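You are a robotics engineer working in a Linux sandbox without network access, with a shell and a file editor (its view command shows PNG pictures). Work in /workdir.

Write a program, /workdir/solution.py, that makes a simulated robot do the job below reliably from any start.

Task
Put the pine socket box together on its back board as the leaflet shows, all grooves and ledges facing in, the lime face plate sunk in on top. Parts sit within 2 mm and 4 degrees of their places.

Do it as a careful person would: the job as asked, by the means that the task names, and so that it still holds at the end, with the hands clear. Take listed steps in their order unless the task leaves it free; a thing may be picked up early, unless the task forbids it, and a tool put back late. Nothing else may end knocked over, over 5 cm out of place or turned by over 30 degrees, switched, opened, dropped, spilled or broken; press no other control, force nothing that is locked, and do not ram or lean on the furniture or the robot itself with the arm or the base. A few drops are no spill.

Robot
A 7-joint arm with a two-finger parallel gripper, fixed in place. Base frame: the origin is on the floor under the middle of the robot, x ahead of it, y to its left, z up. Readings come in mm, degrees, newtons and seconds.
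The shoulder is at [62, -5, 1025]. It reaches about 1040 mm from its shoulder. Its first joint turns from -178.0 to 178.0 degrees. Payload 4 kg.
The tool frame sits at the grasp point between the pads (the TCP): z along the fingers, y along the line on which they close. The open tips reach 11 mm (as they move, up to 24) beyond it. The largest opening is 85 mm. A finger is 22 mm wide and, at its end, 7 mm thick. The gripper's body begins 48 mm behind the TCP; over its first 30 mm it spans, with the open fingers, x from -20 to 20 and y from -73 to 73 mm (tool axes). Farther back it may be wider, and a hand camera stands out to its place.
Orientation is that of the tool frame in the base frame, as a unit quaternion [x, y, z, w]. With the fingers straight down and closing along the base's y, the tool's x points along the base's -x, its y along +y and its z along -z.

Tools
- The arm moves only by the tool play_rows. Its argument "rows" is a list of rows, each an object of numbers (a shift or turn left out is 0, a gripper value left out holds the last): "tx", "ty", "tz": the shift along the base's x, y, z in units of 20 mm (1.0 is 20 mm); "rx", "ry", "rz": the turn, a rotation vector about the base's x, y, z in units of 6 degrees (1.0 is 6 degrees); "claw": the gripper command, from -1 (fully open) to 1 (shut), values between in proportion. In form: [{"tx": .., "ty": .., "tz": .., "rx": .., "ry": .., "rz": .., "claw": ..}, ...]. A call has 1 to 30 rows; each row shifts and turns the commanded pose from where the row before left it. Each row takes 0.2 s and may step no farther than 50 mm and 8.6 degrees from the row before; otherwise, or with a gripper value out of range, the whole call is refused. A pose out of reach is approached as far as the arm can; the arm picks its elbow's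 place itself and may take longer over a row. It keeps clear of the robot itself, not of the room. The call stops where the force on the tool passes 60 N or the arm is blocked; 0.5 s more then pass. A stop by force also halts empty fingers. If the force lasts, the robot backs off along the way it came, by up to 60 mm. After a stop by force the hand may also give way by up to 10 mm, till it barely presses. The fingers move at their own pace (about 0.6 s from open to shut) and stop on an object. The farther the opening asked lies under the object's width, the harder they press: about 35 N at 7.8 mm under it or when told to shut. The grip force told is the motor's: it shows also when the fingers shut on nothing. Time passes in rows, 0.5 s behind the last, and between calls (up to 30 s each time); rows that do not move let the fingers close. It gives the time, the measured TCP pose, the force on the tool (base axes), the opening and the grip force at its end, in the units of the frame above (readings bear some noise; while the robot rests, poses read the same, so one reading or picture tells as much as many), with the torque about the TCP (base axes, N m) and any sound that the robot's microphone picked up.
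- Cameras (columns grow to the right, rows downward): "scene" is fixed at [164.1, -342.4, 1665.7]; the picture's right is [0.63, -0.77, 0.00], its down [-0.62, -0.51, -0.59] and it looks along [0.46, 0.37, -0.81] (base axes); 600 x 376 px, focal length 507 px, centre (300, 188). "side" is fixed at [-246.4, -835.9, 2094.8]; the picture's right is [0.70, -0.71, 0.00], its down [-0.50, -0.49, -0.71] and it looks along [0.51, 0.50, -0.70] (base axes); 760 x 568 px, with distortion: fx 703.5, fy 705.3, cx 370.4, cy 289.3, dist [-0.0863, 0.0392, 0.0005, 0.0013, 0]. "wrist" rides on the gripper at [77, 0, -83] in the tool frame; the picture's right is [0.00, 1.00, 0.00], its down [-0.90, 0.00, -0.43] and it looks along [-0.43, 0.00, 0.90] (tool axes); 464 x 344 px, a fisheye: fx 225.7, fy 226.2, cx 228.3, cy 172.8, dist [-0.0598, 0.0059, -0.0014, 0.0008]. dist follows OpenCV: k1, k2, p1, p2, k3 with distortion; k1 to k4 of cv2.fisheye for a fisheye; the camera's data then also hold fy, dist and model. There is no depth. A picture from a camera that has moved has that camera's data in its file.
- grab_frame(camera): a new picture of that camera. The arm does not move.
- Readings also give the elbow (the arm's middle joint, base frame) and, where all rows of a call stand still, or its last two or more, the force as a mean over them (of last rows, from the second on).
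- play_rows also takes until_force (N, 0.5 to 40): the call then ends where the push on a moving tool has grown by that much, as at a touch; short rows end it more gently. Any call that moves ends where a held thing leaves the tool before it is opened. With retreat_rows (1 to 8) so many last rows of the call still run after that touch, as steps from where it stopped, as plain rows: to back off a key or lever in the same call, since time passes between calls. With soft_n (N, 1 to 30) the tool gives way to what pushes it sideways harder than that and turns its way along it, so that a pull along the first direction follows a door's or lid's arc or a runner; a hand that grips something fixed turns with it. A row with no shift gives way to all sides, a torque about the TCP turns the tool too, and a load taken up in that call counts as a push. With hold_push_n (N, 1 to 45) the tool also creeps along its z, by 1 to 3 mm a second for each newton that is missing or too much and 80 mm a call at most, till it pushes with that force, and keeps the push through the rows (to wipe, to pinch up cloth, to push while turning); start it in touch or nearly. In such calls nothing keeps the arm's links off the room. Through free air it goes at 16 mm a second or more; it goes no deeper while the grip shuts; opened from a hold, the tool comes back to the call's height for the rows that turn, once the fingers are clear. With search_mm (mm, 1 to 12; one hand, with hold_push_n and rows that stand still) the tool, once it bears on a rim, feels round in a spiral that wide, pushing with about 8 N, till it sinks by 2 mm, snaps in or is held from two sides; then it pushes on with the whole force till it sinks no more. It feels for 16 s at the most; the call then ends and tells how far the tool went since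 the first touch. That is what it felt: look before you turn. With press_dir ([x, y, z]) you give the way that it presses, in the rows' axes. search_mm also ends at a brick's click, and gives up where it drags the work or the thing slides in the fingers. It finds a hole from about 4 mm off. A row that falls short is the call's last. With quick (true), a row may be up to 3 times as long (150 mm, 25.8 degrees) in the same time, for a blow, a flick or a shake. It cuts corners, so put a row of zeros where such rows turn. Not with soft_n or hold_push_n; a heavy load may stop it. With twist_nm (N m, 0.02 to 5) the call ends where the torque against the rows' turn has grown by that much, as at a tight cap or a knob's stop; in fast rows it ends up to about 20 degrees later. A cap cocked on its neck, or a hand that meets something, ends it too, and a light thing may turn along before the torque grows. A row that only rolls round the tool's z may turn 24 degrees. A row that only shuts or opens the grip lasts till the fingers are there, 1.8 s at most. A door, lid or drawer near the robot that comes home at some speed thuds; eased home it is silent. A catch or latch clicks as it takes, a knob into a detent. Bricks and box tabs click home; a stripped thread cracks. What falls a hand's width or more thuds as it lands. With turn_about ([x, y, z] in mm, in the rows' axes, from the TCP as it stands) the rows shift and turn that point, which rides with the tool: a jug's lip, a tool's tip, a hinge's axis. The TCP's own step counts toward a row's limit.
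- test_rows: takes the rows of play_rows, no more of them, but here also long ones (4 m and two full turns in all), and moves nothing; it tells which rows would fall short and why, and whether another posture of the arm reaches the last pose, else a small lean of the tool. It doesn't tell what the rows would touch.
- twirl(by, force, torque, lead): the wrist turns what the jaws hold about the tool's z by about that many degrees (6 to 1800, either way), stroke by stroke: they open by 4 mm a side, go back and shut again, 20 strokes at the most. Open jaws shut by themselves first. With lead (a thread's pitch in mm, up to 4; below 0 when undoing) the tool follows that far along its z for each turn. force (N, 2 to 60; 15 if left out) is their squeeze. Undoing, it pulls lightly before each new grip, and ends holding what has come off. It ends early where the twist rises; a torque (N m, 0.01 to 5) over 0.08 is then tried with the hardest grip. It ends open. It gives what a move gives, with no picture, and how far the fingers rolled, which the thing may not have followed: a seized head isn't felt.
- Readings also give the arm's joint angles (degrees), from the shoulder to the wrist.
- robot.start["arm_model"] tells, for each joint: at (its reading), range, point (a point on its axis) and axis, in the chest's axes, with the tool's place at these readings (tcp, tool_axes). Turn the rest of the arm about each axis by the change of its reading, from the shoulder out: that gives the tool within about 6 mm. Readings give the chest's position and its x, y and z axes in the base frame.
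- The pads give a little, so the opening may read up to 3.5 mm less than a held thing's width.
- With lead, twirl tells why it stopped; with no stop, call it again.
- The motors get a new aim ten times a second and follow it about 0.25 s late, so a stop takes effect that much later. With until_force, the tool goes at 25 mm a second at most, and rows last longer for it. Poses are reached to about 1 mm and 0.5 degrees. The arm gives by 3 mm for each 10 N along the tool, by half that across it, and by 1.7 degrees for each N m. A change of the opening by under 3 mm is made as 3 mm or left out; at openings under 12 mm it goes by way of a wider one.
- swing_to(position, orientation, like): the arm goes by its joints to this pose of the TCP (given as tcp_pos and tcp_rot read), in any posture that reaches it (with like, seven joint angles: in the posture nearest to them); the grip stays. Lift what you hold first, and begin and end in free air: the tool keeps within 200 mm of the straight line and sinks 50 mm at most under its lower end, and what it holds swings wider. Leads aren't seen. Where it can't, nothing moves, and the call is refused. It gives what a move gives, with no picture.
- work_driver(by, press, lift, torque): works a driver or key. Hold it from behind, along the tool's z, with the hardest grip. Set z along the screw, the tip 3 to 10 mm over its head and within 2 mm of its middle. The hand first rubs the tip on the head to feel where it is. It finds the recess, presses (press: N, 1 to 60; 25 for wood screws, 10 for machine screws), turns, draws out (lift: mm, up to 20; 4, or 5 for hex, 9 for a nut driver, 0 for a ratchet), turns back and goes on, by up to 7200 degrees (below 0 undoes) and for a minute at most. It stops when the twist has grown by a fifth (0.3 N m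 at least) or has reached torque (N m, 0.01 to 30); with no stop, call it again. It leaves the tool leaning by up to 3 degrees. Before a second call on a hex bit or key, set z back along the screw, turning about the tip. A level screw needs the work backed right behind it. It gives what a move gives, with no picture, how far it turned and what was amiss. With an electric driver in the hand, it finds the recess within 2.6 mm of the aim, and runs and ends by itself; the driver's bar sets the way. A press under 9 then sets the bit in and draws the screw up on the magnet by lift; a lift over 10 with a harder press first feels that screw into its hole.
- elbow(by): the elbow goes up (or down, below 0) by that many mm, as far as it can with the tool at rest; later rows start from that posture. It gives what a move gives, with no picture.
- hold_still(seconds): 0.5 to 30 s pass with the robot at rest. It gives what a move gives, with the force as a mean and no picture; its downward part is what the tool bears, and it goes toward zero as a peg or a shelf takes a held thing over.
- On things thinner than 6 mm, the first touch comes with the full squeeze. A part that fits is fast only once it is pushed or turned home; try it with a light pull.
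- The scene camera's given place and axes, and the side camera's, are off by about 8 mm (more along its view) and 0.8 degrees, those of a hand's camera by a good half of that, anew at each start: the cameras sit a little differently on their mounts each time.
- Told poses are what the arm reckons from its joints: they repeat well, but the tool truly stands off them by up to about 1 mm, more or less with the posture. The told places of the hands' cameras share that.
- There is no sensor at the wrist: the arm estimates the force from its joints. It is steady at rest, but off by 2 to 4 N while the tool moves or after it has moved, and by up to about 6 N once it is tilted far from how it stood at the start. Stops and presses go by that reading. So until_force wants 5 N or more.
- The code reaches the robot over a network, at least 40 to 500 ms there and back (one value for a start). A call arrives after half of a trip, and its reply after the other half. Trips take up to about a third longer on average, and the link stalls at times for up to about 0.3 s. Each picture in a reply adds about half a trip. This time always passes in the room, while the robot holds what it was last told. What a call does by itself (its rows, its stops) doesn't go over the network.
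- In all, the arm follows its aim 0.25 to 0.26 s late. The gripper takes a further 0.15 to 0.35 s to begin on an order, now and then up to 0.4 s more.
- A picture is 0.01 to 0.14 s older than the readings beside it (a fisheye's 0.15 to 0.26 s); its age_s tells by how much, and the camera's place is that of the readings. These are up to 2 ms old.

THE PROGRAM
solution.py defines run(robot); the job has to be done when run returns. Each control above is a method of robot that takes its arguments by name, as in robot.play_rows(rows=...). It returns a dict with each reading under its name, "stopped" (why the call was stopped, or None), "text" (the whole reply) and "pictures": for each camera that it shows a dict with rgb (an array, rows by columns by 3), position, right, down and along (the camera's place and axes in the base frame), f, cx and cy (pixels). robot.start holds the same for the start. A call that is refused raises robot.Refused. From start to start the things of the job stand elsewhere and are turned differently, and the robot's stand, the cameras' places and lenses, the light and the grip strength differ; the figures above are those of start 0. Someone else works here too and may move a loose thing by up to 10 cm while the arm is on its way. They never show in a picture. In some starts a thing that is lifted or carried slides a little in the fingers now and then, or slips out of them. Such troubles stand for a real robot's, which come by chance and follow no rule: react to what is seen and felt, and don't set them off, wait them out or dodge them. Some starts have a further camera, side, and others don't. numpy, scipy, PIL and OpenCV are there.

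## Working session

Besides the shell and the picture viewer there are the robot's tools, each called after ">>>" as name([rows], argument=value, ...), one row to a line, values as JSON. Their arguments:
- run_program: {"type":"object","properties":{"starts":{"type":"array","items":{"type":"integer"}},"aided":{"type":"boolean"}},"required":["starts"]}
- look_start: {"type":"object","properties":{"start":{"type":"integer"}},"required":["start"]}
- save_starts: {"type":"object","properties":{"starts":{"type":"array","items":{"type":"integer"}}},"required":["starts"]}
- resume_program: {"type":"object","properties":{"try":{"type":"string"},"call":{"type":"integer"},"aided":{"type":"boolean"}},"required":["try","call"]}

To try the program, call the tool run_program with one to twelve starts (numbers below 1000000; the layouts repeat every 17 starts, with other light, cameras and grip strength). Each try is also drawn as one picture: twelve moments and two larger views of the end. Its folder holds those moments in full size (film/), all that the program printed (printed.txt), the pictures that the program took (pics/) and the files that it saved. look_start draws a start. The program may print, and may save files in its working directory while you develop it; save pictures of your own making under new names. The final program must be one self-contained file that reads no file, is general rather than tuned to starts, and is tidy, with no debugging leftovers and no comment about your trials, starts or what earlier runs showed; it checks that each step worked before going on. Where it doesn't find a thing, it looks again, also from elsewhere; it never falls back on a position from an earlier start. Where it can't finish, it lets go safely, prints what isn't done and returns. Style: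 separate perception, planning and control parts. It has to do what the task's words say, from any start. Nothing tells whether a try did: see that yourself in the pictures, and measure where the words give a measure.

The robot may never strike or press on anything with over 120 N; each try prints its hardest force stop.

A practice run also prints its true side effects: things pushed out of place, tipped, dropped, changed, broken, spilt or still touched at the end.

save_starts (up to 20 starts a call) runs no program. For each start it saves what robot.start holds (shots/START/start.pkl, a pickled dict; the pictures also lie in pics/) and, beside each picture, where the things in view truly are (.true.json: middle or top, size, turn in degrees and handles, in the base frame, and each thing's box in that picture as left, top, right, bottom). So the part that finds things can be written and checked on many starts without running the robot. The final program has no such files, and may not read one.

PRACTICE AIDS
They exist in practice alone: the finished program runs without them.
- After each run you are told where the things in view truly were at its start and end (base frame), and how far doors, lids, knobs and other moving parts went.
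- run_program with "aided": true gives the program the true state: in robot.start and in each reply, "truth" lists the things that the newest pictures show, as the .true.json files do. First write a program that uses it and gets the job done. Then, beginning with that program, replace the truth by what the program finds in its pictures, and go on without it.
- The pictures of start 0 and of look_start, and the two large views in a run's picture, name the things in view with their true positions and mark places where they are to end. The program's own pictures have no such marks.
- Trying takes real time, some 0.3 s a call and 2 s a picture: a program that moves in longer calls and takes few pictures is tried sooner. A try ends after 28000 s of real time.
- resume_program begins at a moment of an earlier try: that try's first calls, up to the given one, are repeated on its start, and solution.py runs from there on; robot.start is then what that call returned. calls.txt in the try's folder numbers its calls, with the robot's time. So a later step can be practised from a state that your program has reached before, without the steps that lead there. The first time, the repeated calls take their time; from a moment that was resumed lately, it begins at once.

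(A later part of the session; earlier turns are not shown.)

```bash
cd /workdir && wc -l src/*.py dev/*.py && cat src/a_geometry.py
```

```text
   290 src/a_geometry.py
   244 src/b_fit.py
   212 src/c_find.py
   413 src/d_plan.py
    88 src/e_arm.py
   334 src/f_job.py
    80 dev/base.py
    10 dev/crop.py
    82 dev/dbg.py
    27 dev/e1.py
    27 dev/e2.py
    37 dev/e3.py
    43 dev/e4.py
    10 dev/e5.py
    66 dev/e6.py
    18 dev/e7.py
    10 dev/e8.py
    16 dev/e9.py
    36 dev/geo.py
    23 dev/geo2.py
    29 dev/lib.py
    19 dev/m1.py
     9 dev/m2.py
    28 dev/m3.py
    12 dev/m4.py
    25 dev/m5.py
     7 dev/m6.py
    28 dev/m7.py
     5 dev/m8.py
    10 dev/m9.py
    10 dev/mont.py
    20 dev/sum.py
    95 dev/vis0.py
  2363 total
"""Put the pine socket box together: dowels, long sides, end pieces, face plate.

Lengths are in mm, angles in degrees, forces in N. Poses are 4 x 4 matrices.
The file has four parts: geometry, perception, planning and control.
"""
import itertools
from dataclasses import dataclass, field
from functools import cached_property

import cv2
import numpy as np
from numpy.linalg import inv, norm
from scipy import ndimage
from scipy.optimize import linear_sum_assignment
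from scipy.spatial.transform import Rotation

# ======================================================================
# Geometry: poses, and the shapes of the kit and of the hand
# ======================================================================

UP = np.array([0.0, 0.0, 1.0])


def pose(x=0.0, y=0.0, z=0.0, yaw=0.0, pitch=0.0, roll=0.0):
    T = np.eye(4)
    T[:3, :3] = Rotation.from_euler("ZYX", [yaw, pitch, roll], degrees=True).as_matrix()
    T[:3, 3] = x, y, z
    return T


def twist(v):
    """The pose of a shift v[:3] and a rotation vector v[3:]."""
    T = np.eye(4)
    T[:3, :3] = cv2.Rodrigues(np.radians(np.array(v[3:6], float)))[0]
    T[:3, 3] = v[:3]
    return T


def untwist(T):
    return np.r_[T[:3, 3], Rotation.from_matrix(T[:3, :3]).as_rotvec(degrees=True)]


def apply(T, points):
    return np.asarray(points, float) @ T[:3, :3].T + T[:3, 3]


def shifted(T, x=0.0, y=0.0, z=0.0):
    """T moved along the base axes."""
    return pose(x, y, z) @ T


def at_height(T, z):
    return shifted(T, z=z - T[2, 3])


def yaw_of(T):
    return np.degrees(np.arctan2(-T[0, 1], T[1, 1]))


def tilt_of(T):
    return np.degrees(np.arccos(np.clip(abs(T[2, 2]), 0, 1)))


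def wrap(angle):
    return (angle + 180) % 360 - 180


def unit(v):
    return v / np.maximum(norm(v, axis=-1, keepdims=True), 1e-9)


def tool_down(x, y, z, yaw):
    """Fingers straight down; at yaw 0 the hand camera is on the -x side."""
    return pose(x, y, z, yaw) @ pose(pitch=180)


# The six ways up of a box, and the half turns that leave a box where it is.
FACES = [pose(), pose(roll=90), pose(pitch=90), pose(roll=-90), pose(pitch=-90), pose(roll=180)]
HALF_TURNS = [pose(), pose(yaw=180), pose(pitch=180), pose(roll=180)]


def face_of(T):
    """Which way up a thing lies, or None if it leans."""
    face = max(FACES, key=lambda option: option[2, :3] @ T[2, :3])
    return face if face[2, :3] @ T[2, :3] > np.cos(np.radians(2)) else None


def turned(boxes, T):
    """Boxes (x0, x1, y0, y1, z0, z1) moved by a pose that turns by right angles only."""
    ends = np.stack([apply(T, boxes[:, 0::2]), apply(T, boxes[:, 1::2])], -1)
    return np.sort(ends, -1).reshape(-1, 6)


def grown(boxes, margin):
    return np.asarray(boxes, float) + np.tile([-margin, margin], 3)


class Solids:
    """Oriented boxes, made from pairs of (boxes, pose)."""

    def __init__(self, pairs):
        self.centres = np.vstack([apply(T, (b[:, 0::2] + b[:, 1::2]) / 2) for b, T in pairs])
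        self.halves = np.vstack([(b[:, 1::2] - b[:, 0::2]) / 2 for b, _ in pairs])
        self.axes = np.vstack([np.tile(T[:3, :3].T, (len(b), 1, 1)) for b, T in pairs])

    def gap_to(self, other):
        """The least gap between the two sets, by separating axes; it is negative where they overlap."""
        i, j = np.indices((len(self.centres), len(other.centres))).reshape(2, -1)
        mine, theirs = self.axes[i], other.axes[j]
        crossed = np.cross(mine[:, :, None], theirs[:, None]).reshape(-1, 9, 3)
        crossed = np.where(norm(crossed, axis=2, keepdims=True) > 1e-3, unit(crossed), mine[:, :1])
        axes = np.concatenate([mine, theirs, crossed], 1)
        apart = abs(axes @ (other.centres[j] - self.centres[i])[..., None])
        for frame, half in ((mine, self.halves[i]), (theirs, other.halves[j])):
            apart = apart - abs(axes @ frame.transpose(0, 2, 1)) @ half[..., None]
        return float(apart.max(1).min())


def hidden_by(boxes, eye, points):
    """Which points a set of boxes (x0, x1, y0, y1, z0, z1) hides from the eye."""
    ray = eye - points
    length = norm(ray, axis=1, keepdims=True)
    ray = np.where(np.abs(ray) < 1e-6, 1e-6, ray) / length
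    near = (boxes[None, :, 0::2] - points[:, None]) / ray[:, None]
    far = (boxes[None, :, 1::2] - points[:, None]) / ray[:, None]
    enter = np.maximum(np.minimum(near, far).max(2), 0.3)
    leave = np.minimum(np.maximum(near, far).min(2), length)
    return (leave > enter + 1e-6).any(1)


def along_segments(segments, step):
    """Evenly spread points on segments, with their directions."""
    points, directions = [], []
    for a, b in segments:
        a, b = np.array(a, float), np.array(b, float)
        length = norm(b - a)
        count = max(1, int((length - 2) / step))
        for t in (np.arange(count) + 0.5) / count:
            points.append(a + unit(b - a) * (1 + t * (length - 2)))
            directions.append(unit(b - a))
    return np.array(points), np.array(directions)


def circle(x, y, z, radius, count):
    angle = np.arange(count) * 2 * np.pi / count
    spokes = np.c_[np.cos(angle), np.sin(angle), np.zeros(count)]
    return np.array([x, y, z]) + radius * spokes, np.cross(UP, spokes)


class Shape:
    """A rigid thing: boxes that fill it, and points along its visible edges."""

    def __init__(self, name, boxes, points, directions):
        self.name = name
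        self.boxes = np.array(boxes, float)
        self.points, self.directions = points, directions
        self.low, self.high = self.boxes[:, 0::2].min(0), self.boxes[:, 1::2].max(0)
        self.size = self.high - self.low
        self.middle = (self.low + self.high) / 2
        self.corners = np.array(list(itertools.product(*zip(self.low, self.high))))
        self.hull = np.column_stack([self.low, self.high]).reshape(1, 6)

    @cached_property
    def filling(self):
        """Points spread through the inside."""
        counts = np.clip(self.size // 5, 2, 24).astype(int)
        ticks = [low + (np.arange(n) + 0.5) / n * size for low, size, n in zip(self.low, self.size, counts)]
        points = np.array(list(itertools.product(*ticks)))[:, None]
        return points[np.all((points >= self.boxes[:, 0::2]) & (points <= self.boxes[:, 1::2]), 2).any(1), 0]

    def resting(self, face, z):
        """The pose over the origin in which it lies that way up on a top at height z."""
        return at_height(face, z - apply(face, self.corners)[:, 2].min())

    def outline(self, eye):
        seen = ~hidden_by(self.boxes, eye, self.points)
        return self.points[seen], self.directions[seen]


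class Peg(Shape):
    """A round pin with chamfered ends; its outline depends on the viewpoint."""

    def __init__(self, name, radius, length, chamfer):
        super().__init__(name, [[-radius, radius, -radius, radius, -length / 2, length / 2]], None, None)
        self.boxes = self.boxes * [0.68, 0.68, 0.68, 0.68, 1, 1]
        self.radius, self.half, self.chamfer = radius, length / 2, chamfer

    def outline(self, eye):
        toward = unit(eye * [1, 1, 0])
        flank = np.cross(UP, toward) * self.radius
        reach = UP * (self.half - self.chamfer)
        pieces = [along_segments([(s * flank - reach, s * flank + reach) for s in (1, -1)], 1.5)]
        for end in (1, -1):
            points, directions = circle(0, 0, end * (self.half - self.chamfer / 2),
                                        self.radius - self.chamfer / 2, 20)
            keep = (points @ toward > 0) | (end * eye[2] > self.half)
            pieces.append((points[keep], directions[keep]))
        return tuple(np.concatenate(p) for p in zip(*pieces))


class Group(Shape):
    """Several shapes, as (shape, pose) at right angles to each other, taken as one rigid thing."""

    def __init__(self, name, members):
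        super().__init__(name, np.vstack([turned(shape.boxes, T) for shape, T in members]), None, None)
        self.members = members

    def outline(self, eye):
        pieces = [(shape.outline(apply(inv(T), eye)), T) for shape, T in self.members]
        points = np.vstack([apply(T, p) for (p, _), T in pieces])
        directions = np.vstack([d @ T[:3, :3].T for (_, d), T in pieces])
        seen = ~hidden_by(self.boxes, eye, points)
        return points[seen], directions[seen]


def carved(name, size, cuts=(), step=3.0, marks=()):
    """A block about its middle, less some box-shaped cuts; marks are further edges on it."""
    whole = np.outer(size, [-0.5, 0.5]).ravel()
    limits = np.array([whole, *cuts], float)
    grid = [np.unique(limits[:, 2 * a:2 * a + 2]) for a in range(3)]
    centres = np.stack(np.meshgrid(*[(g[1:] + g[:-1]) / 2 for g in grid], indexing="ij"), -1)
    solid = np.ones(centres.shape[:3], bool)
    for cut in limits[1:]:
        solid &= ~np.all((centres > cut[0::2]) & (centres < cut[1::2]), -1)
    boxes = [np.concatenate([grid[a][cell[a]:cell[a] + 2] for a in range(3)]) for cell in np.argwhere(solid)]
    segments = []
    for a, b, c in ((0, 1, 2), (1, 0, 2), (2, 0, 1)):
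        cells = np.pad(solid, 1).astype(int).transpose(a, b, c)[1:-1]
        around = cells[:, 1:, 1:] + cells[:, :-1, 1:] + cells[:, 1:, :-1] + cells[:, :-1, :-1]
        for i, j, k in np.argwhere(around % 2 == 1):
            segment = np.zeros((2, 3))
            segment[:, a], segment[:, b], segment[:, c] = grid[a][i:i + 2], grid[b][j], grid[c][k]
            segments.append(segment)
    return Shape(name, boxes, *(np.concatenate(p) for p in zip(along_segments(segments, step), *marks)))


HOLES = [(x, y) for y in (33.0, -33.0) for x in (60.0, -60.0)]


def back_board():
    """The board's top face with its four holes; the origin lies in that face."""
    rim = [(110, 40, 0), (-110, 40, 0), (-110, -40, 0), (110, -40, 0)]
    pieces = [along_segments(zip(rim, rim[1:] + rim[:1]), 3.0)]
    pieces += [circle(x, y, 0, 2.9, 10) for x, y in HOLES]
    return Shape("back board", [[-110, 110, -40, 40, -12, 0]], *(np.concatenate(p) for p in zip(*pieces)))


# Each part is long along its x; grooves and ledges face its -y.
BOARD = back_board()
DOWEL = Peg("dowel", 3.0, 30.0, 0.8)
SIDE = carved("long side", (220, 14, 40), [[85.5, 98.5, -7, -2, -20, 20], [-98.5, -85.5, -7, -2, -20, 20],
                                            [-85.5, 85.5, -7, -3, 17, 20]],
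              marks=[circle(x, 0, -20, 3.2, 10) for x in (60, -60)])
END = carved("end piece", (61, 12, 40), [[-30.5, 30.5, -6, -2, 17, 20]], step=2.0)
PLATE = carved("face plate", (179, 59, 4), [[x - 19, x + 19, -19, 19, -2, 2] for x in (-60, 0, 60)])
BLOCK = carved("dowel block", (160, 36, 12))
JIG = carved("jig", (248, 108, 12))
PLATE_REST = carved("plate rest", (70, 68, 12), [[-25, 25, -34, -5, -6, 6], [-25, 25, 5, 34, -6, 6],
                                                 [-25, 25, -5, 5, 0, 6]])
LEAFLET = carved("leaflet", (420, 2, 282), step=8.0)
BOARD_HEIGHT = 15.0
LEAFLET_LEAN = 20.0
HAND_CAMERA = np.array([77.0, 0.0, -83.0])


def tip_reach(gap):
    """How far the fingertips reach beyond the TCP at this opening."""
    return 24.3 - 13.0 * (gap / 85.0) ** 2.6


def hand_boxes(gap):
    """Boxes, in the tool frame, that hold the fingers, the gripper, its camera and the wrist."""
    half, tip = gap / 2, tip_reach(gap)
    boxes = [[-20, 20, -73, 73, -78, -48], [-48, 48, -48, 48, -360, -72], [20, 102, -25, 25, -125, -62]]
    for width, inner, outer, low in ((11, half, half + 7.5, tip), (14, half + 2, half + 17, tip - 15),
                                     (20, half, min(half + 42, 73), tip - 37)):
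        boxes += [[-width, width, inner, outer, -48, low], [-width, width, -outer, -inner, -48, low]]
    return np.array(boxes, float)


def finger_shadow(gap):
    """Boxes, in the tool frame, that cover the hand in its camera's picture."""
    half, tip = gap / 2, tip_reach(gap)
    boxes = [[-45, 26, -90, 90, -150, -44]]
    for width, inner, outer, low in ((12, half - 0.5, half + 9, tip + 1), (16, half + 2, half + 24, tip - 14),
                                     (22, half + 1, half + 60, tip - 40)):
        boxes += [[-width, width, inner, outer, -60, low], [-width, width, -outer, -inner, -60, low]]
    return np.array(boxes, float)
```

```bash
cd /workdir && cat src/b_fit.py
```

```text
# ======================================================================
# Perception: pictures, and fitting shapes to their edges
# ======================================================================

class Picture:
    """One picture with its lens and the camera's told pose."""

    def __init__(self, data):
        self.rgb = np.asarray(data["rgb"])
        self.image = self.rgb.astype(np.float32)
        self.told = np.eye(4)
        axes = np.column_stack([data["right"], data["down"], data["along"]])
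        self.told[:3, :3] = Rotation.from_matrix(axes).as_matrix()
        self.told[:3, 3] = data["position"]
        self.focal = np.array([data["f"], data.get("fy", data["f"])])
        self.centre = np.array([data["cx"], data["cy"]])
        self.fisheye = data.get("model") == "fisheye"
        self.dist = np.r_[data.get("dist", ()), np.zeros(5)]

    @property
    def camera(self):
        return self.told

    def project(self, points):
        """Pixels of points given in the camera's frame."""
        k, xy = self.dist, points[..., :2]
        if self.fisheye:
            radius = norm(xy, axis=-1) + 1e-9
            angle = np.arctan2(radius, points[..., 2])
            a2 = angle * angle
            scale = angle * (1 + a2 * (k[0] + a2 * (k[1] + a2 * (k[2] + a2 * k[3])))) / radius
        else:
            depth = np.maximum(points[..., 2], 1e-3)
            r2 = np.minimum((xy * xy).sum(-1) / depth ** 2, 1.0)
            scale = (1 + r2 * (k[0] + r2 * k[1])) / depth
        return xy * scale[..., None] * self.focal + self.centre

    def pixels(self, points):
        return self.project(apply(inv(self.camera), points))

    def inside(self, pixels, margin=3):
        height, width = self.rgb.shape[:2]
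        ok = np.all((pixels > margin) & (pixels < [width - 1 - margin, height - 1 - margin]), -1)
        if self.fisheye:
            ok &= norm(pixels - self.centre, axis=-1) < 0.49 * width - margin
        return ok


class HandEye:
    """Relates the hand camera's told pose to the tool.

    told pose = offset * tool * mount, and true pose = tool * mount * correction.
    """

    def __init__(self):
        self.pairs = []
        self.offset, self.mount, self.correction = np.eye(4), np.eye(4), np.eye(4)

    def solve(self):
        """Offset and mount from the recorded pairs of tool pose and told camera pose."""
        tools, cameras = (np.array(side) for side in zip(*self.pairs))
        design = np.vstack([np.c_[np.eye(3)[:, :2], T[:3, :3]] for T in tools] + [0.05 * np.eye(5)[:2]])
        values = np.linalg.lstsq(design, np.r_[(cameras - tools)[:, :3, 3].ravel(), 0, 0], rcond=None)[0]
        self.offset, self.mount = pose(*values[:2]), pose(*values[2:])
        self.mount[:3, :3] = Rotation.from_matrix((inv(tools) @ cameras)[:, :3, :3]).mean().as_matrix()


class View(Picture):
    """A picture from the hand camera."""

    def __init__(self, data, hand_eye, gap):
        super().__init__(data)
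        self.hand_eye, self.gap = hand_eye, gap

    @cached_property
    def classes(self):
        return colour_classes(self.image)

    @property
    def uncorrected(self):
        return inv(self.hand_eye.offset) @ self.told

    @property
    def camera(self):
        return self.uncorrected @ self.hand_eye.correction

    @property
    def tool(self):
        return self.uncorrected @ inv(self.hand_eye.mount)

    def unblocked(self, points, others=()):
        """Which points neither the hand nor the other things (shape, pose) hide."""
        eye = self.camera[:3, 3]
        blockers = [(finger_shadow(self.gap), self.tool)]
        blockers += [(grown(shape.boxes, 0.2), T) for shape, T in others]
        free = np.ones(len(points), bool)
        for boxes, T in blockers:
            free &= ~hidden_by(boxes, apply(inv(T), eye), apply(inv(T), points))
        return free


def sample(image, pixels, interpolation=cv2.INTER_LINEAR):
    pixels = pixels.astype(np.float32)
    return cv2.remap(image, pixels[..., 0], pixels[..., 1], interpolation)


class EdgeProbes:
    """Colour gradients across a shape's edges where one view should show them."""

    STEP = 0.25

    def __init__(self, view, shape, T, others, reach):
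        self.view = view
        to_camera = inv(view.camera) @ T
        points, directions = shape.outline(inv(to_camera)[:3, 3])
        pixels = view.project(apply(to_camera, points))
        tangents = view.project(apply(to_camera, points + directions)) - pixels
        keep = view.inside(pixels, 4) & (norm(tangents, axis=1) > 0.15) & view.unblocked(apply(T, points), others)
        self.points, self.pixels, tangents = points[keep], pixels[keep], unit(tangents[keep])
        self.normals = tangents[:, ::-1] * [1, -1]
        self.offsets = np.arange(-reach - 1, reach + 1.01, self.STEP)
        self.strength = np.zeros((len(self.points), len(self.offsets)))
        if keep.any():
            lines = self.pixels[:, None] + self.offsets[None, :, None] * self.normals[:, None]
            colours = sum(sample(view.image, lines + k * tangents[:, None], cv2.INTER_CUBIC) for k in (-1, 0, 1)) / 3
            slope = ndimage.gaussian_filter1d(colours, 2, axis=1, order=1, mode="nearest") / self.STEP
            self.strength = norm(slope, axis=2) * view.inside(lines, 2)

    def moved(self, to_camera):
        """How far each edge point moves along its normal at another camera-from-part pose."""
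        return ((self.view.project(apply(to_camera, self.points)) - self.pixels) * self.normals).sum(1)

    def nearest(self, reach):
        """Offset and strength of the likeliest edge on each probe."""
        g, rows = self.strength, np.arange(len(self.points))
        peak = np.zeros(g.shape, bool)
        peak[:, 3:-3] = (g[:, 3:-3] > g[:, 2:-4]) & (g[:, 3:-3] >= g[:, 4:-2])
        merit = peak * np.sqrt(g) * np.exp(-0.5 * (self.offsets / (0.8 * reach)) ** 2)
        best = np.clip(merit.argmax(1), 1, len(self.offsets) - 2)
        before, top, after = g[rows, best - 1], g[rows, best], g[rows, best + 1]
        fine = np.clip(0.5 * (before - after) / np.minimum(before - 2 * top + after, -1e-6), -1, 1)
        return self.offsets[best] + self.STEP * fine, top * (merit[rows, best] > 0)


@dataclass
class Fit:
    pose: np.ndarray
    support: float      # share of the expected edge points that the pictures show
    count: int          # number of expected edge points
    spread: np.ndarray  # standard deviations of the fitted values


EDGE_FLOOR = 4.0


def adjust(probe, to_camera, sigma, reaches):
    """Robust Gauss-Newton on edge distances.

    probe(x, reach) makes the probes at the values x; to_camera(x, view) is the part's pose in that camera.
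    sigma is how far each value may be from zero.
    """
    x = np.zeros(len(sigma))
    normal = np.diag(1 / np.square(sigma))
    for reach in reaches:
        rows, misses, strengths = [], [], []
        for probes in probe(x, reach):
            offset, strength = probes.nearest(reach)
            steps = x + 0.01 * np.eye(len(x))
            rows.append(np.column_stack([probes.moved(to_camera(s, probes.view)) / 0.01 for s in steps]))
            misses.append(offset)
            strengths.append(strength)
        J, miss, strength = np.vstack(rows), np.concatenate(misses), np.concatenate(strengths)
        trust = np.minimum(strength / 20, 1) * (strength > EDGE_FLOOR) / 0.6 ** 2
        step = np.zeros(len(x))
        for _ in range(6):
            weight = trust / (1 + ((miss - J @ step) / max(0.35, reach / 4)) ** 2)
            normal = J.T @ (J * weight[:, None]) + np.diag(1 / np.square(sigma))
            step = np.linalg.solve(normal, J.T @ (weight * miss) - x / np.square(sigma))
        x = x + step
    agree = np.exp(-0.5 * ((miss - J @ step) / 0.7) ** 2) * np.clip(strength / EDGE_FLOOR - 0.5, 0, 1)
    return x, (float(agree.mean()) if len(agree) else 0.0), len(agree), np.sqrt(np.diag(inv(normal)))


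def search_pose(shape, T, views, span, others=()):
    """The best match on a grid of poses within +-span (a twist in the part's frame) round T."""
    axes = np.flatnonzero(span)
    for shrink in (1.0, 0.3):
        moves = []
        for view in views:
            probes = EdgeProbes(view, shape, T, others, 0)
            moves.append(np.column_stack([probes.moved(inv(view.camera) @ T @ twist(0.01 * np.eye(6)[a])) / 0.01
                                          for a in axes]))
        if not sum(map(len, moves)):
            break
        extent = np.percentile(np.abs(np.vstack(moves)), 90, axis=0) * np.array(span)[axes] * shrink
        counts = np.clip(np.ceil(extent / 1.2), 1, 4 if len(axes) > 3 else 9).astype(int)
        grid = np.array(list(itertools.product(*[np.linspace(-1, 1, 2 * n + 1) for n in counts])))
        trials = grid * np.array(span)[axes] * shrink
        score = -0.03 * sum(map(len, moves)) * np.square(grid).mean(1)
        width = 1 + 2 * int(max(extent / counts) / 2 / EdgeProbes.STEP)
        for view, J in zip(views, moves):
            reach = int(min(extent.sum(), 45)) + 2
            probes = EdgeProbes(view, shape, T, others, reach)
            merit = ndimage.maximum_filter1d(probes.strength / (probes.strength + 15), width, axis=1)
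            index = np.rint((trials @ J.T - probes.offsets[0]) / EdgeProbes.STEP).astype(int)
            score += merit[np.arange(len(J)), np.clip(index, 0, len(probes.offsets) - 1)].sum(1)
        best = np.zeros(6)
        best[axes] = trials[score.argmax()]
        T = T @ twist(best)
    return T


def fit_pose(shape, T, views, sigma, others=(), span=None):
    """Fit a shape to the views, starting at T; sigma and span are twists in the part's frame."""
    start = T if span is None else search_pose(shape, T, views, span, others)
    x, support, count, spread = adjust(
        lambda x, reach: [EdgeProbes(v, shape, start @ twist(x), others, reach) for v in views],
        lambda x, view: inv(view.camera) @ start @ twist(x), np.array(sigma, float), (3, 2, 1.5, 1.5))
    return Fit(start @ twist(x), support, count, spread)


def calibrate(hand_eye, board, views):
    """Refine the hand camera's mount and the board's pose together from views at several turns of the hand.

    The board is first fitted in each view alone; how these fits differ gives a first value of the camera's shift.
    """
    hand_eye.solve()
    fits = [fit_pose(BOARD, board, [view], (6, 6, 6, 1, 1, 2), span=(16, 16, 8, 0, 0, 2)) for view in views]
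    weights = np.repeat([fit.support ** 6 for fit in fits], 3)
    design = np.vstack([np.c_[np.eye(3), -view.camera[:3, :3]] for view in views]) * weights[:, None]
    seen = np.concatenate([(fit.pose - board)[:3, 3] for fit in fits]) * weights
    shifts = np.linalg.solve(design.T @ design + np.diag([0.001] * 3 + [0.05] * 3), design.T @ seen)
    board = shifted(board, *shifts[:3]) @ pose(yaw=np.median([yaw_of(inv(board) @ fit.pose) for fit in fits]))
    before = hand_eye.correction @ pose(*shifts[3:])

    def probe(x, reach):
        hand_eye.correction = before @ twist(x[6:])
        return [EdgeProbes(v, BOARD, board @ twist(x[:6]), (), reach) for v in views]

    x, support, count, spread = adjust(
        probe, lambda x, view: inv(view.uncorrected @ before @ twist(x[6:])) @ board @ twist(x[:6]),
        np.array([20, 20, 20, 0.02, 0.02, 5, 5, 5, 3, 0.8, 0.8, 0.8]), (6, 4, 3, 2, 2, 1.5, 1.5))
    hand_eye.correction = before @ twist(x[6:])
    return Fit(board @ twist(x[:6]), support, count, spread)
```

```bash
cd /workdir && cat src/c_find.py
```

```text
# ======================================================================
# Perception: finding things on the table by colour and outline
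# ======================================================================

GREEN, TAN, RED, LIME, WHITE, ANY = range(6)
WORKSPACE = (150, -900), (1150, 900)


def ramp(value, zero, one):
    return np.clip((value - zero) / (one - zero), 0, 1)


def colour_classes(image):
    """How much each pixel looks like the table, pale wood, red wood, the face plate and paper.

    The table's green serves as the white balance.
    """
    logs = np.log(image + 5)
    red, blue = logs[..., 0] - logs[..., 1], logs[..., 2] - logs[..., 1]
    table = (red < -0.14) & (blue < -0.03) & (blue > -0.42) & (image[..., 1] > 30)
    level = 100.0
    if table.mean() > 0.02:
        red, blue = red - np.median(red[table]) - 0.26, blue - np.median(blue[table]) - 0.14
        level = np.median(image[..., 1][table])
    green = ramp(red, -0.07, -0.15) * ramp(blue, 0.0, -0.05) * ramp(blue, -0.55, -0.4)
    return np.dstack([
        green,
        ramp(red, -0.02, 0.08) * ramp(red, 0.42, 0.32) * ramp(blue, -0.08, -0.16),
        ramp(red, 0.24, 0.36),
        ramp(blue, -0.4, -0.6) * ramp(red, 0.1, 0.0),
        ramp(abs(red), 0.16, 0.1) * ramp(abs(blue + 0.04), 0.16, 0.1) * ramp(image[..., 1] / level, 1.3, 1.6),
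        1 - green,
    ]).astype(np.float32)


class Overview:
    """Bird's-eye maps of the colour classes, made from several views."""

    def __init__(self, views, low, high, cell=2.0, others=()):
        self.views, self.cell, self.others = views, cell, others
        self.grid = np.dstack(np.meshgrid(*(np.arange(a, b, cell) for a, b in zip(low, high))))

    def layer(self, z):
        """On a level plane: the mean classes, the most green that any view shows, and the number of views."""
        points = np.dstack([self.grid, np.full(self.grid.shape[:2], z)])
        coarse = points[1::3, 1::3]
        total, green, count = 0.0, 0.0, 0
        for view in self.views:
            pixels = view.pixels(points)
            free = view.unblocked(coarse.reshape(-1, 3), self.others).reshape(coarse.shape[:2])
            free = cv2.resize(free.astype(np.uint8), points.shape[1::-1], interpolation=cv2.INTER_NEAREST)
            seen = view.inside(pixels) & (free > 0)
            classes = sample(view.classes, pixels) * seen[..., None]
            total, green, count = total + classes, np.maximum(green, classes[..., GREEN]), count + seen
        return total / np.maximum(count, 1)[..., None], green, count

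    def matches(self, heights, colour, inside, around, yaws):
        """Yields (score, pose), best first, where a stencil has the colour inside it and bare table around it.

        inside and around are masks at 1 mm a pixel, about their middle. The thing fills all the given heights.
        """
        classes, greens, counts = zip(*(self.layer(z) for z in heights))
        seen = (np.min(counts, 0) > 0).astype(np.float32)
        filled = np.prod([0.7 * c[..., colour] + 0.3 * c[..., ANY] for c in classes], 0) ** (2 / len(heights))
        bare = 0.2 + 0.8 * np.max(greens, 0)
        side = 2 * int(norm(inside.shape) / self.cell / 2) + 1
        best, best_yaw = np.zeros(bare.shape), np.zeros(bare.shape)
        for yaw in yaws:
            turn = cv2.getRotationMatrix2D(tuple((np.array(inside.shape[::-1]) - 1) / 2), -yaw, 1 / self.cell)
            turn[:, 2] += (side - np.array(inside.shape[::-1])) / 2
            score = 1.0
            for layer, mask in ((filled, inside), (bare, around)):
                kernel = cv2.warpAffine(cv2.blur(mask.astype(np.float32), (2, 2)), turn, (side, side))
                total, share = (cv2.filter2D(values.astype(np.float32), -1, kernel / kernel.sum(),
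                                             borderType=cv2.BORDER_CONSTANT) for values in (layer * seen, seen))
                score = score * total / np.maximum(0.9 * share + 0.1, 0.6)
            best_yaw[score > best] = yaw
            best = np.maximum(best, score)
        while best.max() > 0.15:
            cell = np.unravel_index(best.argmax(), best.shape)
            T = pose(*self.grid[cell], heights[0], best_yaw[cell])
            yield best[cell], T
            local = (self.grid - self.grid[cell]) @ T[:2, :2]
            best[np.all(abs(local) < np.array(inside.shape[::-1]) / 2, 2)] = 0


def stencil(boxes, margin):
    """Masks of the boxes' footprint and of a band that runs round it at the margin."""
    half = np.ceil(np.abs(boxes).max(0)[[1, 3]] + margin + 6)
    x, y = np.meshgrid(*(np.arange(-h, h + 1) for h in half))
    inside = np.any([(x >= b[0]) & (x <= b[1]) & (y >= b[2]) & (y <= b[3]) for b in boxes], 0)
    distance = ndimage.distance_transform_edt(~inside)
    return inside, (distance > margin) & (distance <= margin + 5)


def table_height(views):
    """The height at which the views agree best on where the green top is."""
    overview = Overview(views, *WORKSPACE, 8.0)

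    def agreement(z):
        classes, _, seen = overview.layer(z)
        green = classes[..., GREEN] * (seen > 1)
        return np.square(green).sum() / (green.sum() + 1)

    rough = max(np.arange(600.0, 881.0, 20.0), key=agreement)
    return max(rough + np.arange(-15.0, 16.0, 5.0), key=agreement)


def find_table(views, z):
    """The green top as (shape, pose), or None; its x runs away from the robot."""
    overview = Overview(views, *WORKSPACE, 4.0)
    green = ndimage.binary_opening(overview.layer(z)[0][..., GREEN] > 0.3, iterations=3)
    labels, count = ndimage.label(ndimage.binary_dilation(green, iterations=9))
    if not count:
        return None
    cells = overview.grid[green & (labels == 1 + np.bincount(labels.ravel())[1:].argmax())]
    middle, _, yaw = cv2.minAreaRect(cells.astype(np.float32))
    T = pose(*middle, z, (yaw + 45) % 90 - 45)
    x, y = abs((cells - middle) @ T[:2, :2]).max(0)
    return Shape("table", [[-x, x, -y, y, -60, 0]], None, None), T


def find_board(overview, z):
    """The pose of the board in its jig, on a table of about that height, or None."""
    for score, T in itertools.islice(overview.matches([z], ANY, *stencil(JIG.boxes, 5), range(0, 180, 2)), 1):
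        T = search_pose(BOARD, shifted(T, z=5), overview.views, (8, 8, 14, 0, 0, 2))
        if score > 0.6:
            return fit_pose(BOARD, T, overview.views, (5, 5, 8, 0.05, 0.05, 3)).pose
    return None


def find_leaflet(overview, z):
    """The poses of the leaflet's face and of its back, from the foot of the white face; none if there is none."""
    x, y = np.meshgrid(np.arange(-230, 231), np.arange(-20, 21))
    paper = (abs(x) < 208) & (y > 2) & (y < 14)
    table = (abs(x) < 225) & (y < -4) & (y > -14) | (abs(x) > 216) & (abs(y) < 10)
    for score, foot in itertools.islice(overview.matches([z], WHITE, paper, table, range(0, 360, 2)), 1):
        if score > 0.5:
            half = pose(z=LEAFLET.high[2])
            face = foot @ pose(roll=-LEAFLET_LEAN) @ half
            return [face, face @ half @ pose(roll=2 * LEAFLET_LEAN) @ inv(half)]
    return []


def clearest(views, shape, T, others, count):
    """The views that show most of a thing, and from nearest."""
    points = apply(T, shape.filling)

    def worth(view):
        share = (view.inside(view.pixels(points)) & view.unblocked(points, others)).mean()
        return share / norm(view.camera[:3, 3] - T[:3, 3])

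    return sorted(views, key=worth, reverse=True)[:count]


def likeness(kind, fit, views, others):
    """From 0 to 1: how well the outline and the colour in the views bear out a thing of this kind."""
    points, shares = apply(fit.pose, kind.shape.filling), []
    for view in views:
        pixels = view.pixels(points)
        seen = view.inside(pixels) & view.unblocked(points, others)
        shares.append(sample(view.classes, pixels[None])[0, seen, kind.colour])
    shares = np.concatenate(shares)
    if len(shares) < 0.25 * len(points) or fit.count < 12:
        return 0.0
    return fit.support * min(1.0, shares.mean() / 0.7)


def fit_lying(kind, T, views, others, span=5.0):
    """Fit a thing near T. If it lies level, it can only shift sideways and turn about the vertical."""
    turn = np.degrees(span / max(kind.shape.high))
    if face_of(T) is None:
        return fit_pose(kind.shape, T, views, (3, 3, 3, 3, 3, 3), others, span=(span, span, span, 0, 0, 0))
    upward = np.round(abs(T[2, :3]))
    return fit_pose(kind.shape, T, views, np.r_[np.where(upward, 0.3, 4), np.where(upward, 5, 0.02)], others,
                    np.r_[span * (1 - upward), turn * upward])


def best_fit(kind, T, views, others, turns=(), span=5.0):
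    """(likeness, pose) of a thing near T, which may also be shifted along its length or turned by one of turns."""
    def trial(start, reach):
        fit = fit_lying(kind, start, views, others, reach)
        return likeness(kind, fit, views, others), fit.pose

    best = trial(T, span)
    shifts = [pose(x) for x in (-24, -12, 12, 24)] if kind.shape is SIDE and abs(T[2, 0]) < 0.7 else []
    for moves, reach, lead in ((turns, 2.0, 0.0), (shifts, 6.5, 0.02), (turns if shifts else (), 2.0, 0.0)):
        rival = max((trial(best[1] @ move, reach) for move in moves), key=lambda match: match[0], default=best)
        best = rival if rival[0] > best[0] + lead else best
    return best


def find_things(kind, rest, views, region, others, count, turns=()):
    """(likeness, pose) of things of a kind, best first, apart from each other and from the other things.

    rest is the pose in which such a thing would lie over the origin.
    """
    boxes = turned(kind.shape.boxes, rest)
    top, bottom = boxes[:, 5].max(), boxes[:, 4].min()
    overview = Overview(views, *region, others=others)
    yaws = np.arange(0, 180, np.clip(200 / boxes[:, :4].max(), 2, 10))
    proposals = overview.matches([top - 1, (top + 3 * bottom) / 4], kind.colour, *stencil(boxes, 2.5), yaws)
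    found = []
    for _, T in itertools.islice(proposals, count + 2):
        T = at_height(T, 0) @ rest
        found.append(best_fit(kind, T, clearest(views, kind.shape, T, others, 4), others, turns, 7.0))
    taken, kept = [(shape.hull, T) for shape, T in others if shape is not PLATE_REST], []
    for score, T in sorted(found, key=lambda match: -match[0]):
        if Solids([(kind.shape.hull, T)]).gap_to(Solids(taken)) > -3:
            taken.append((kind.shape.hull, T))
            kept.append((score, T))
    return kept
```

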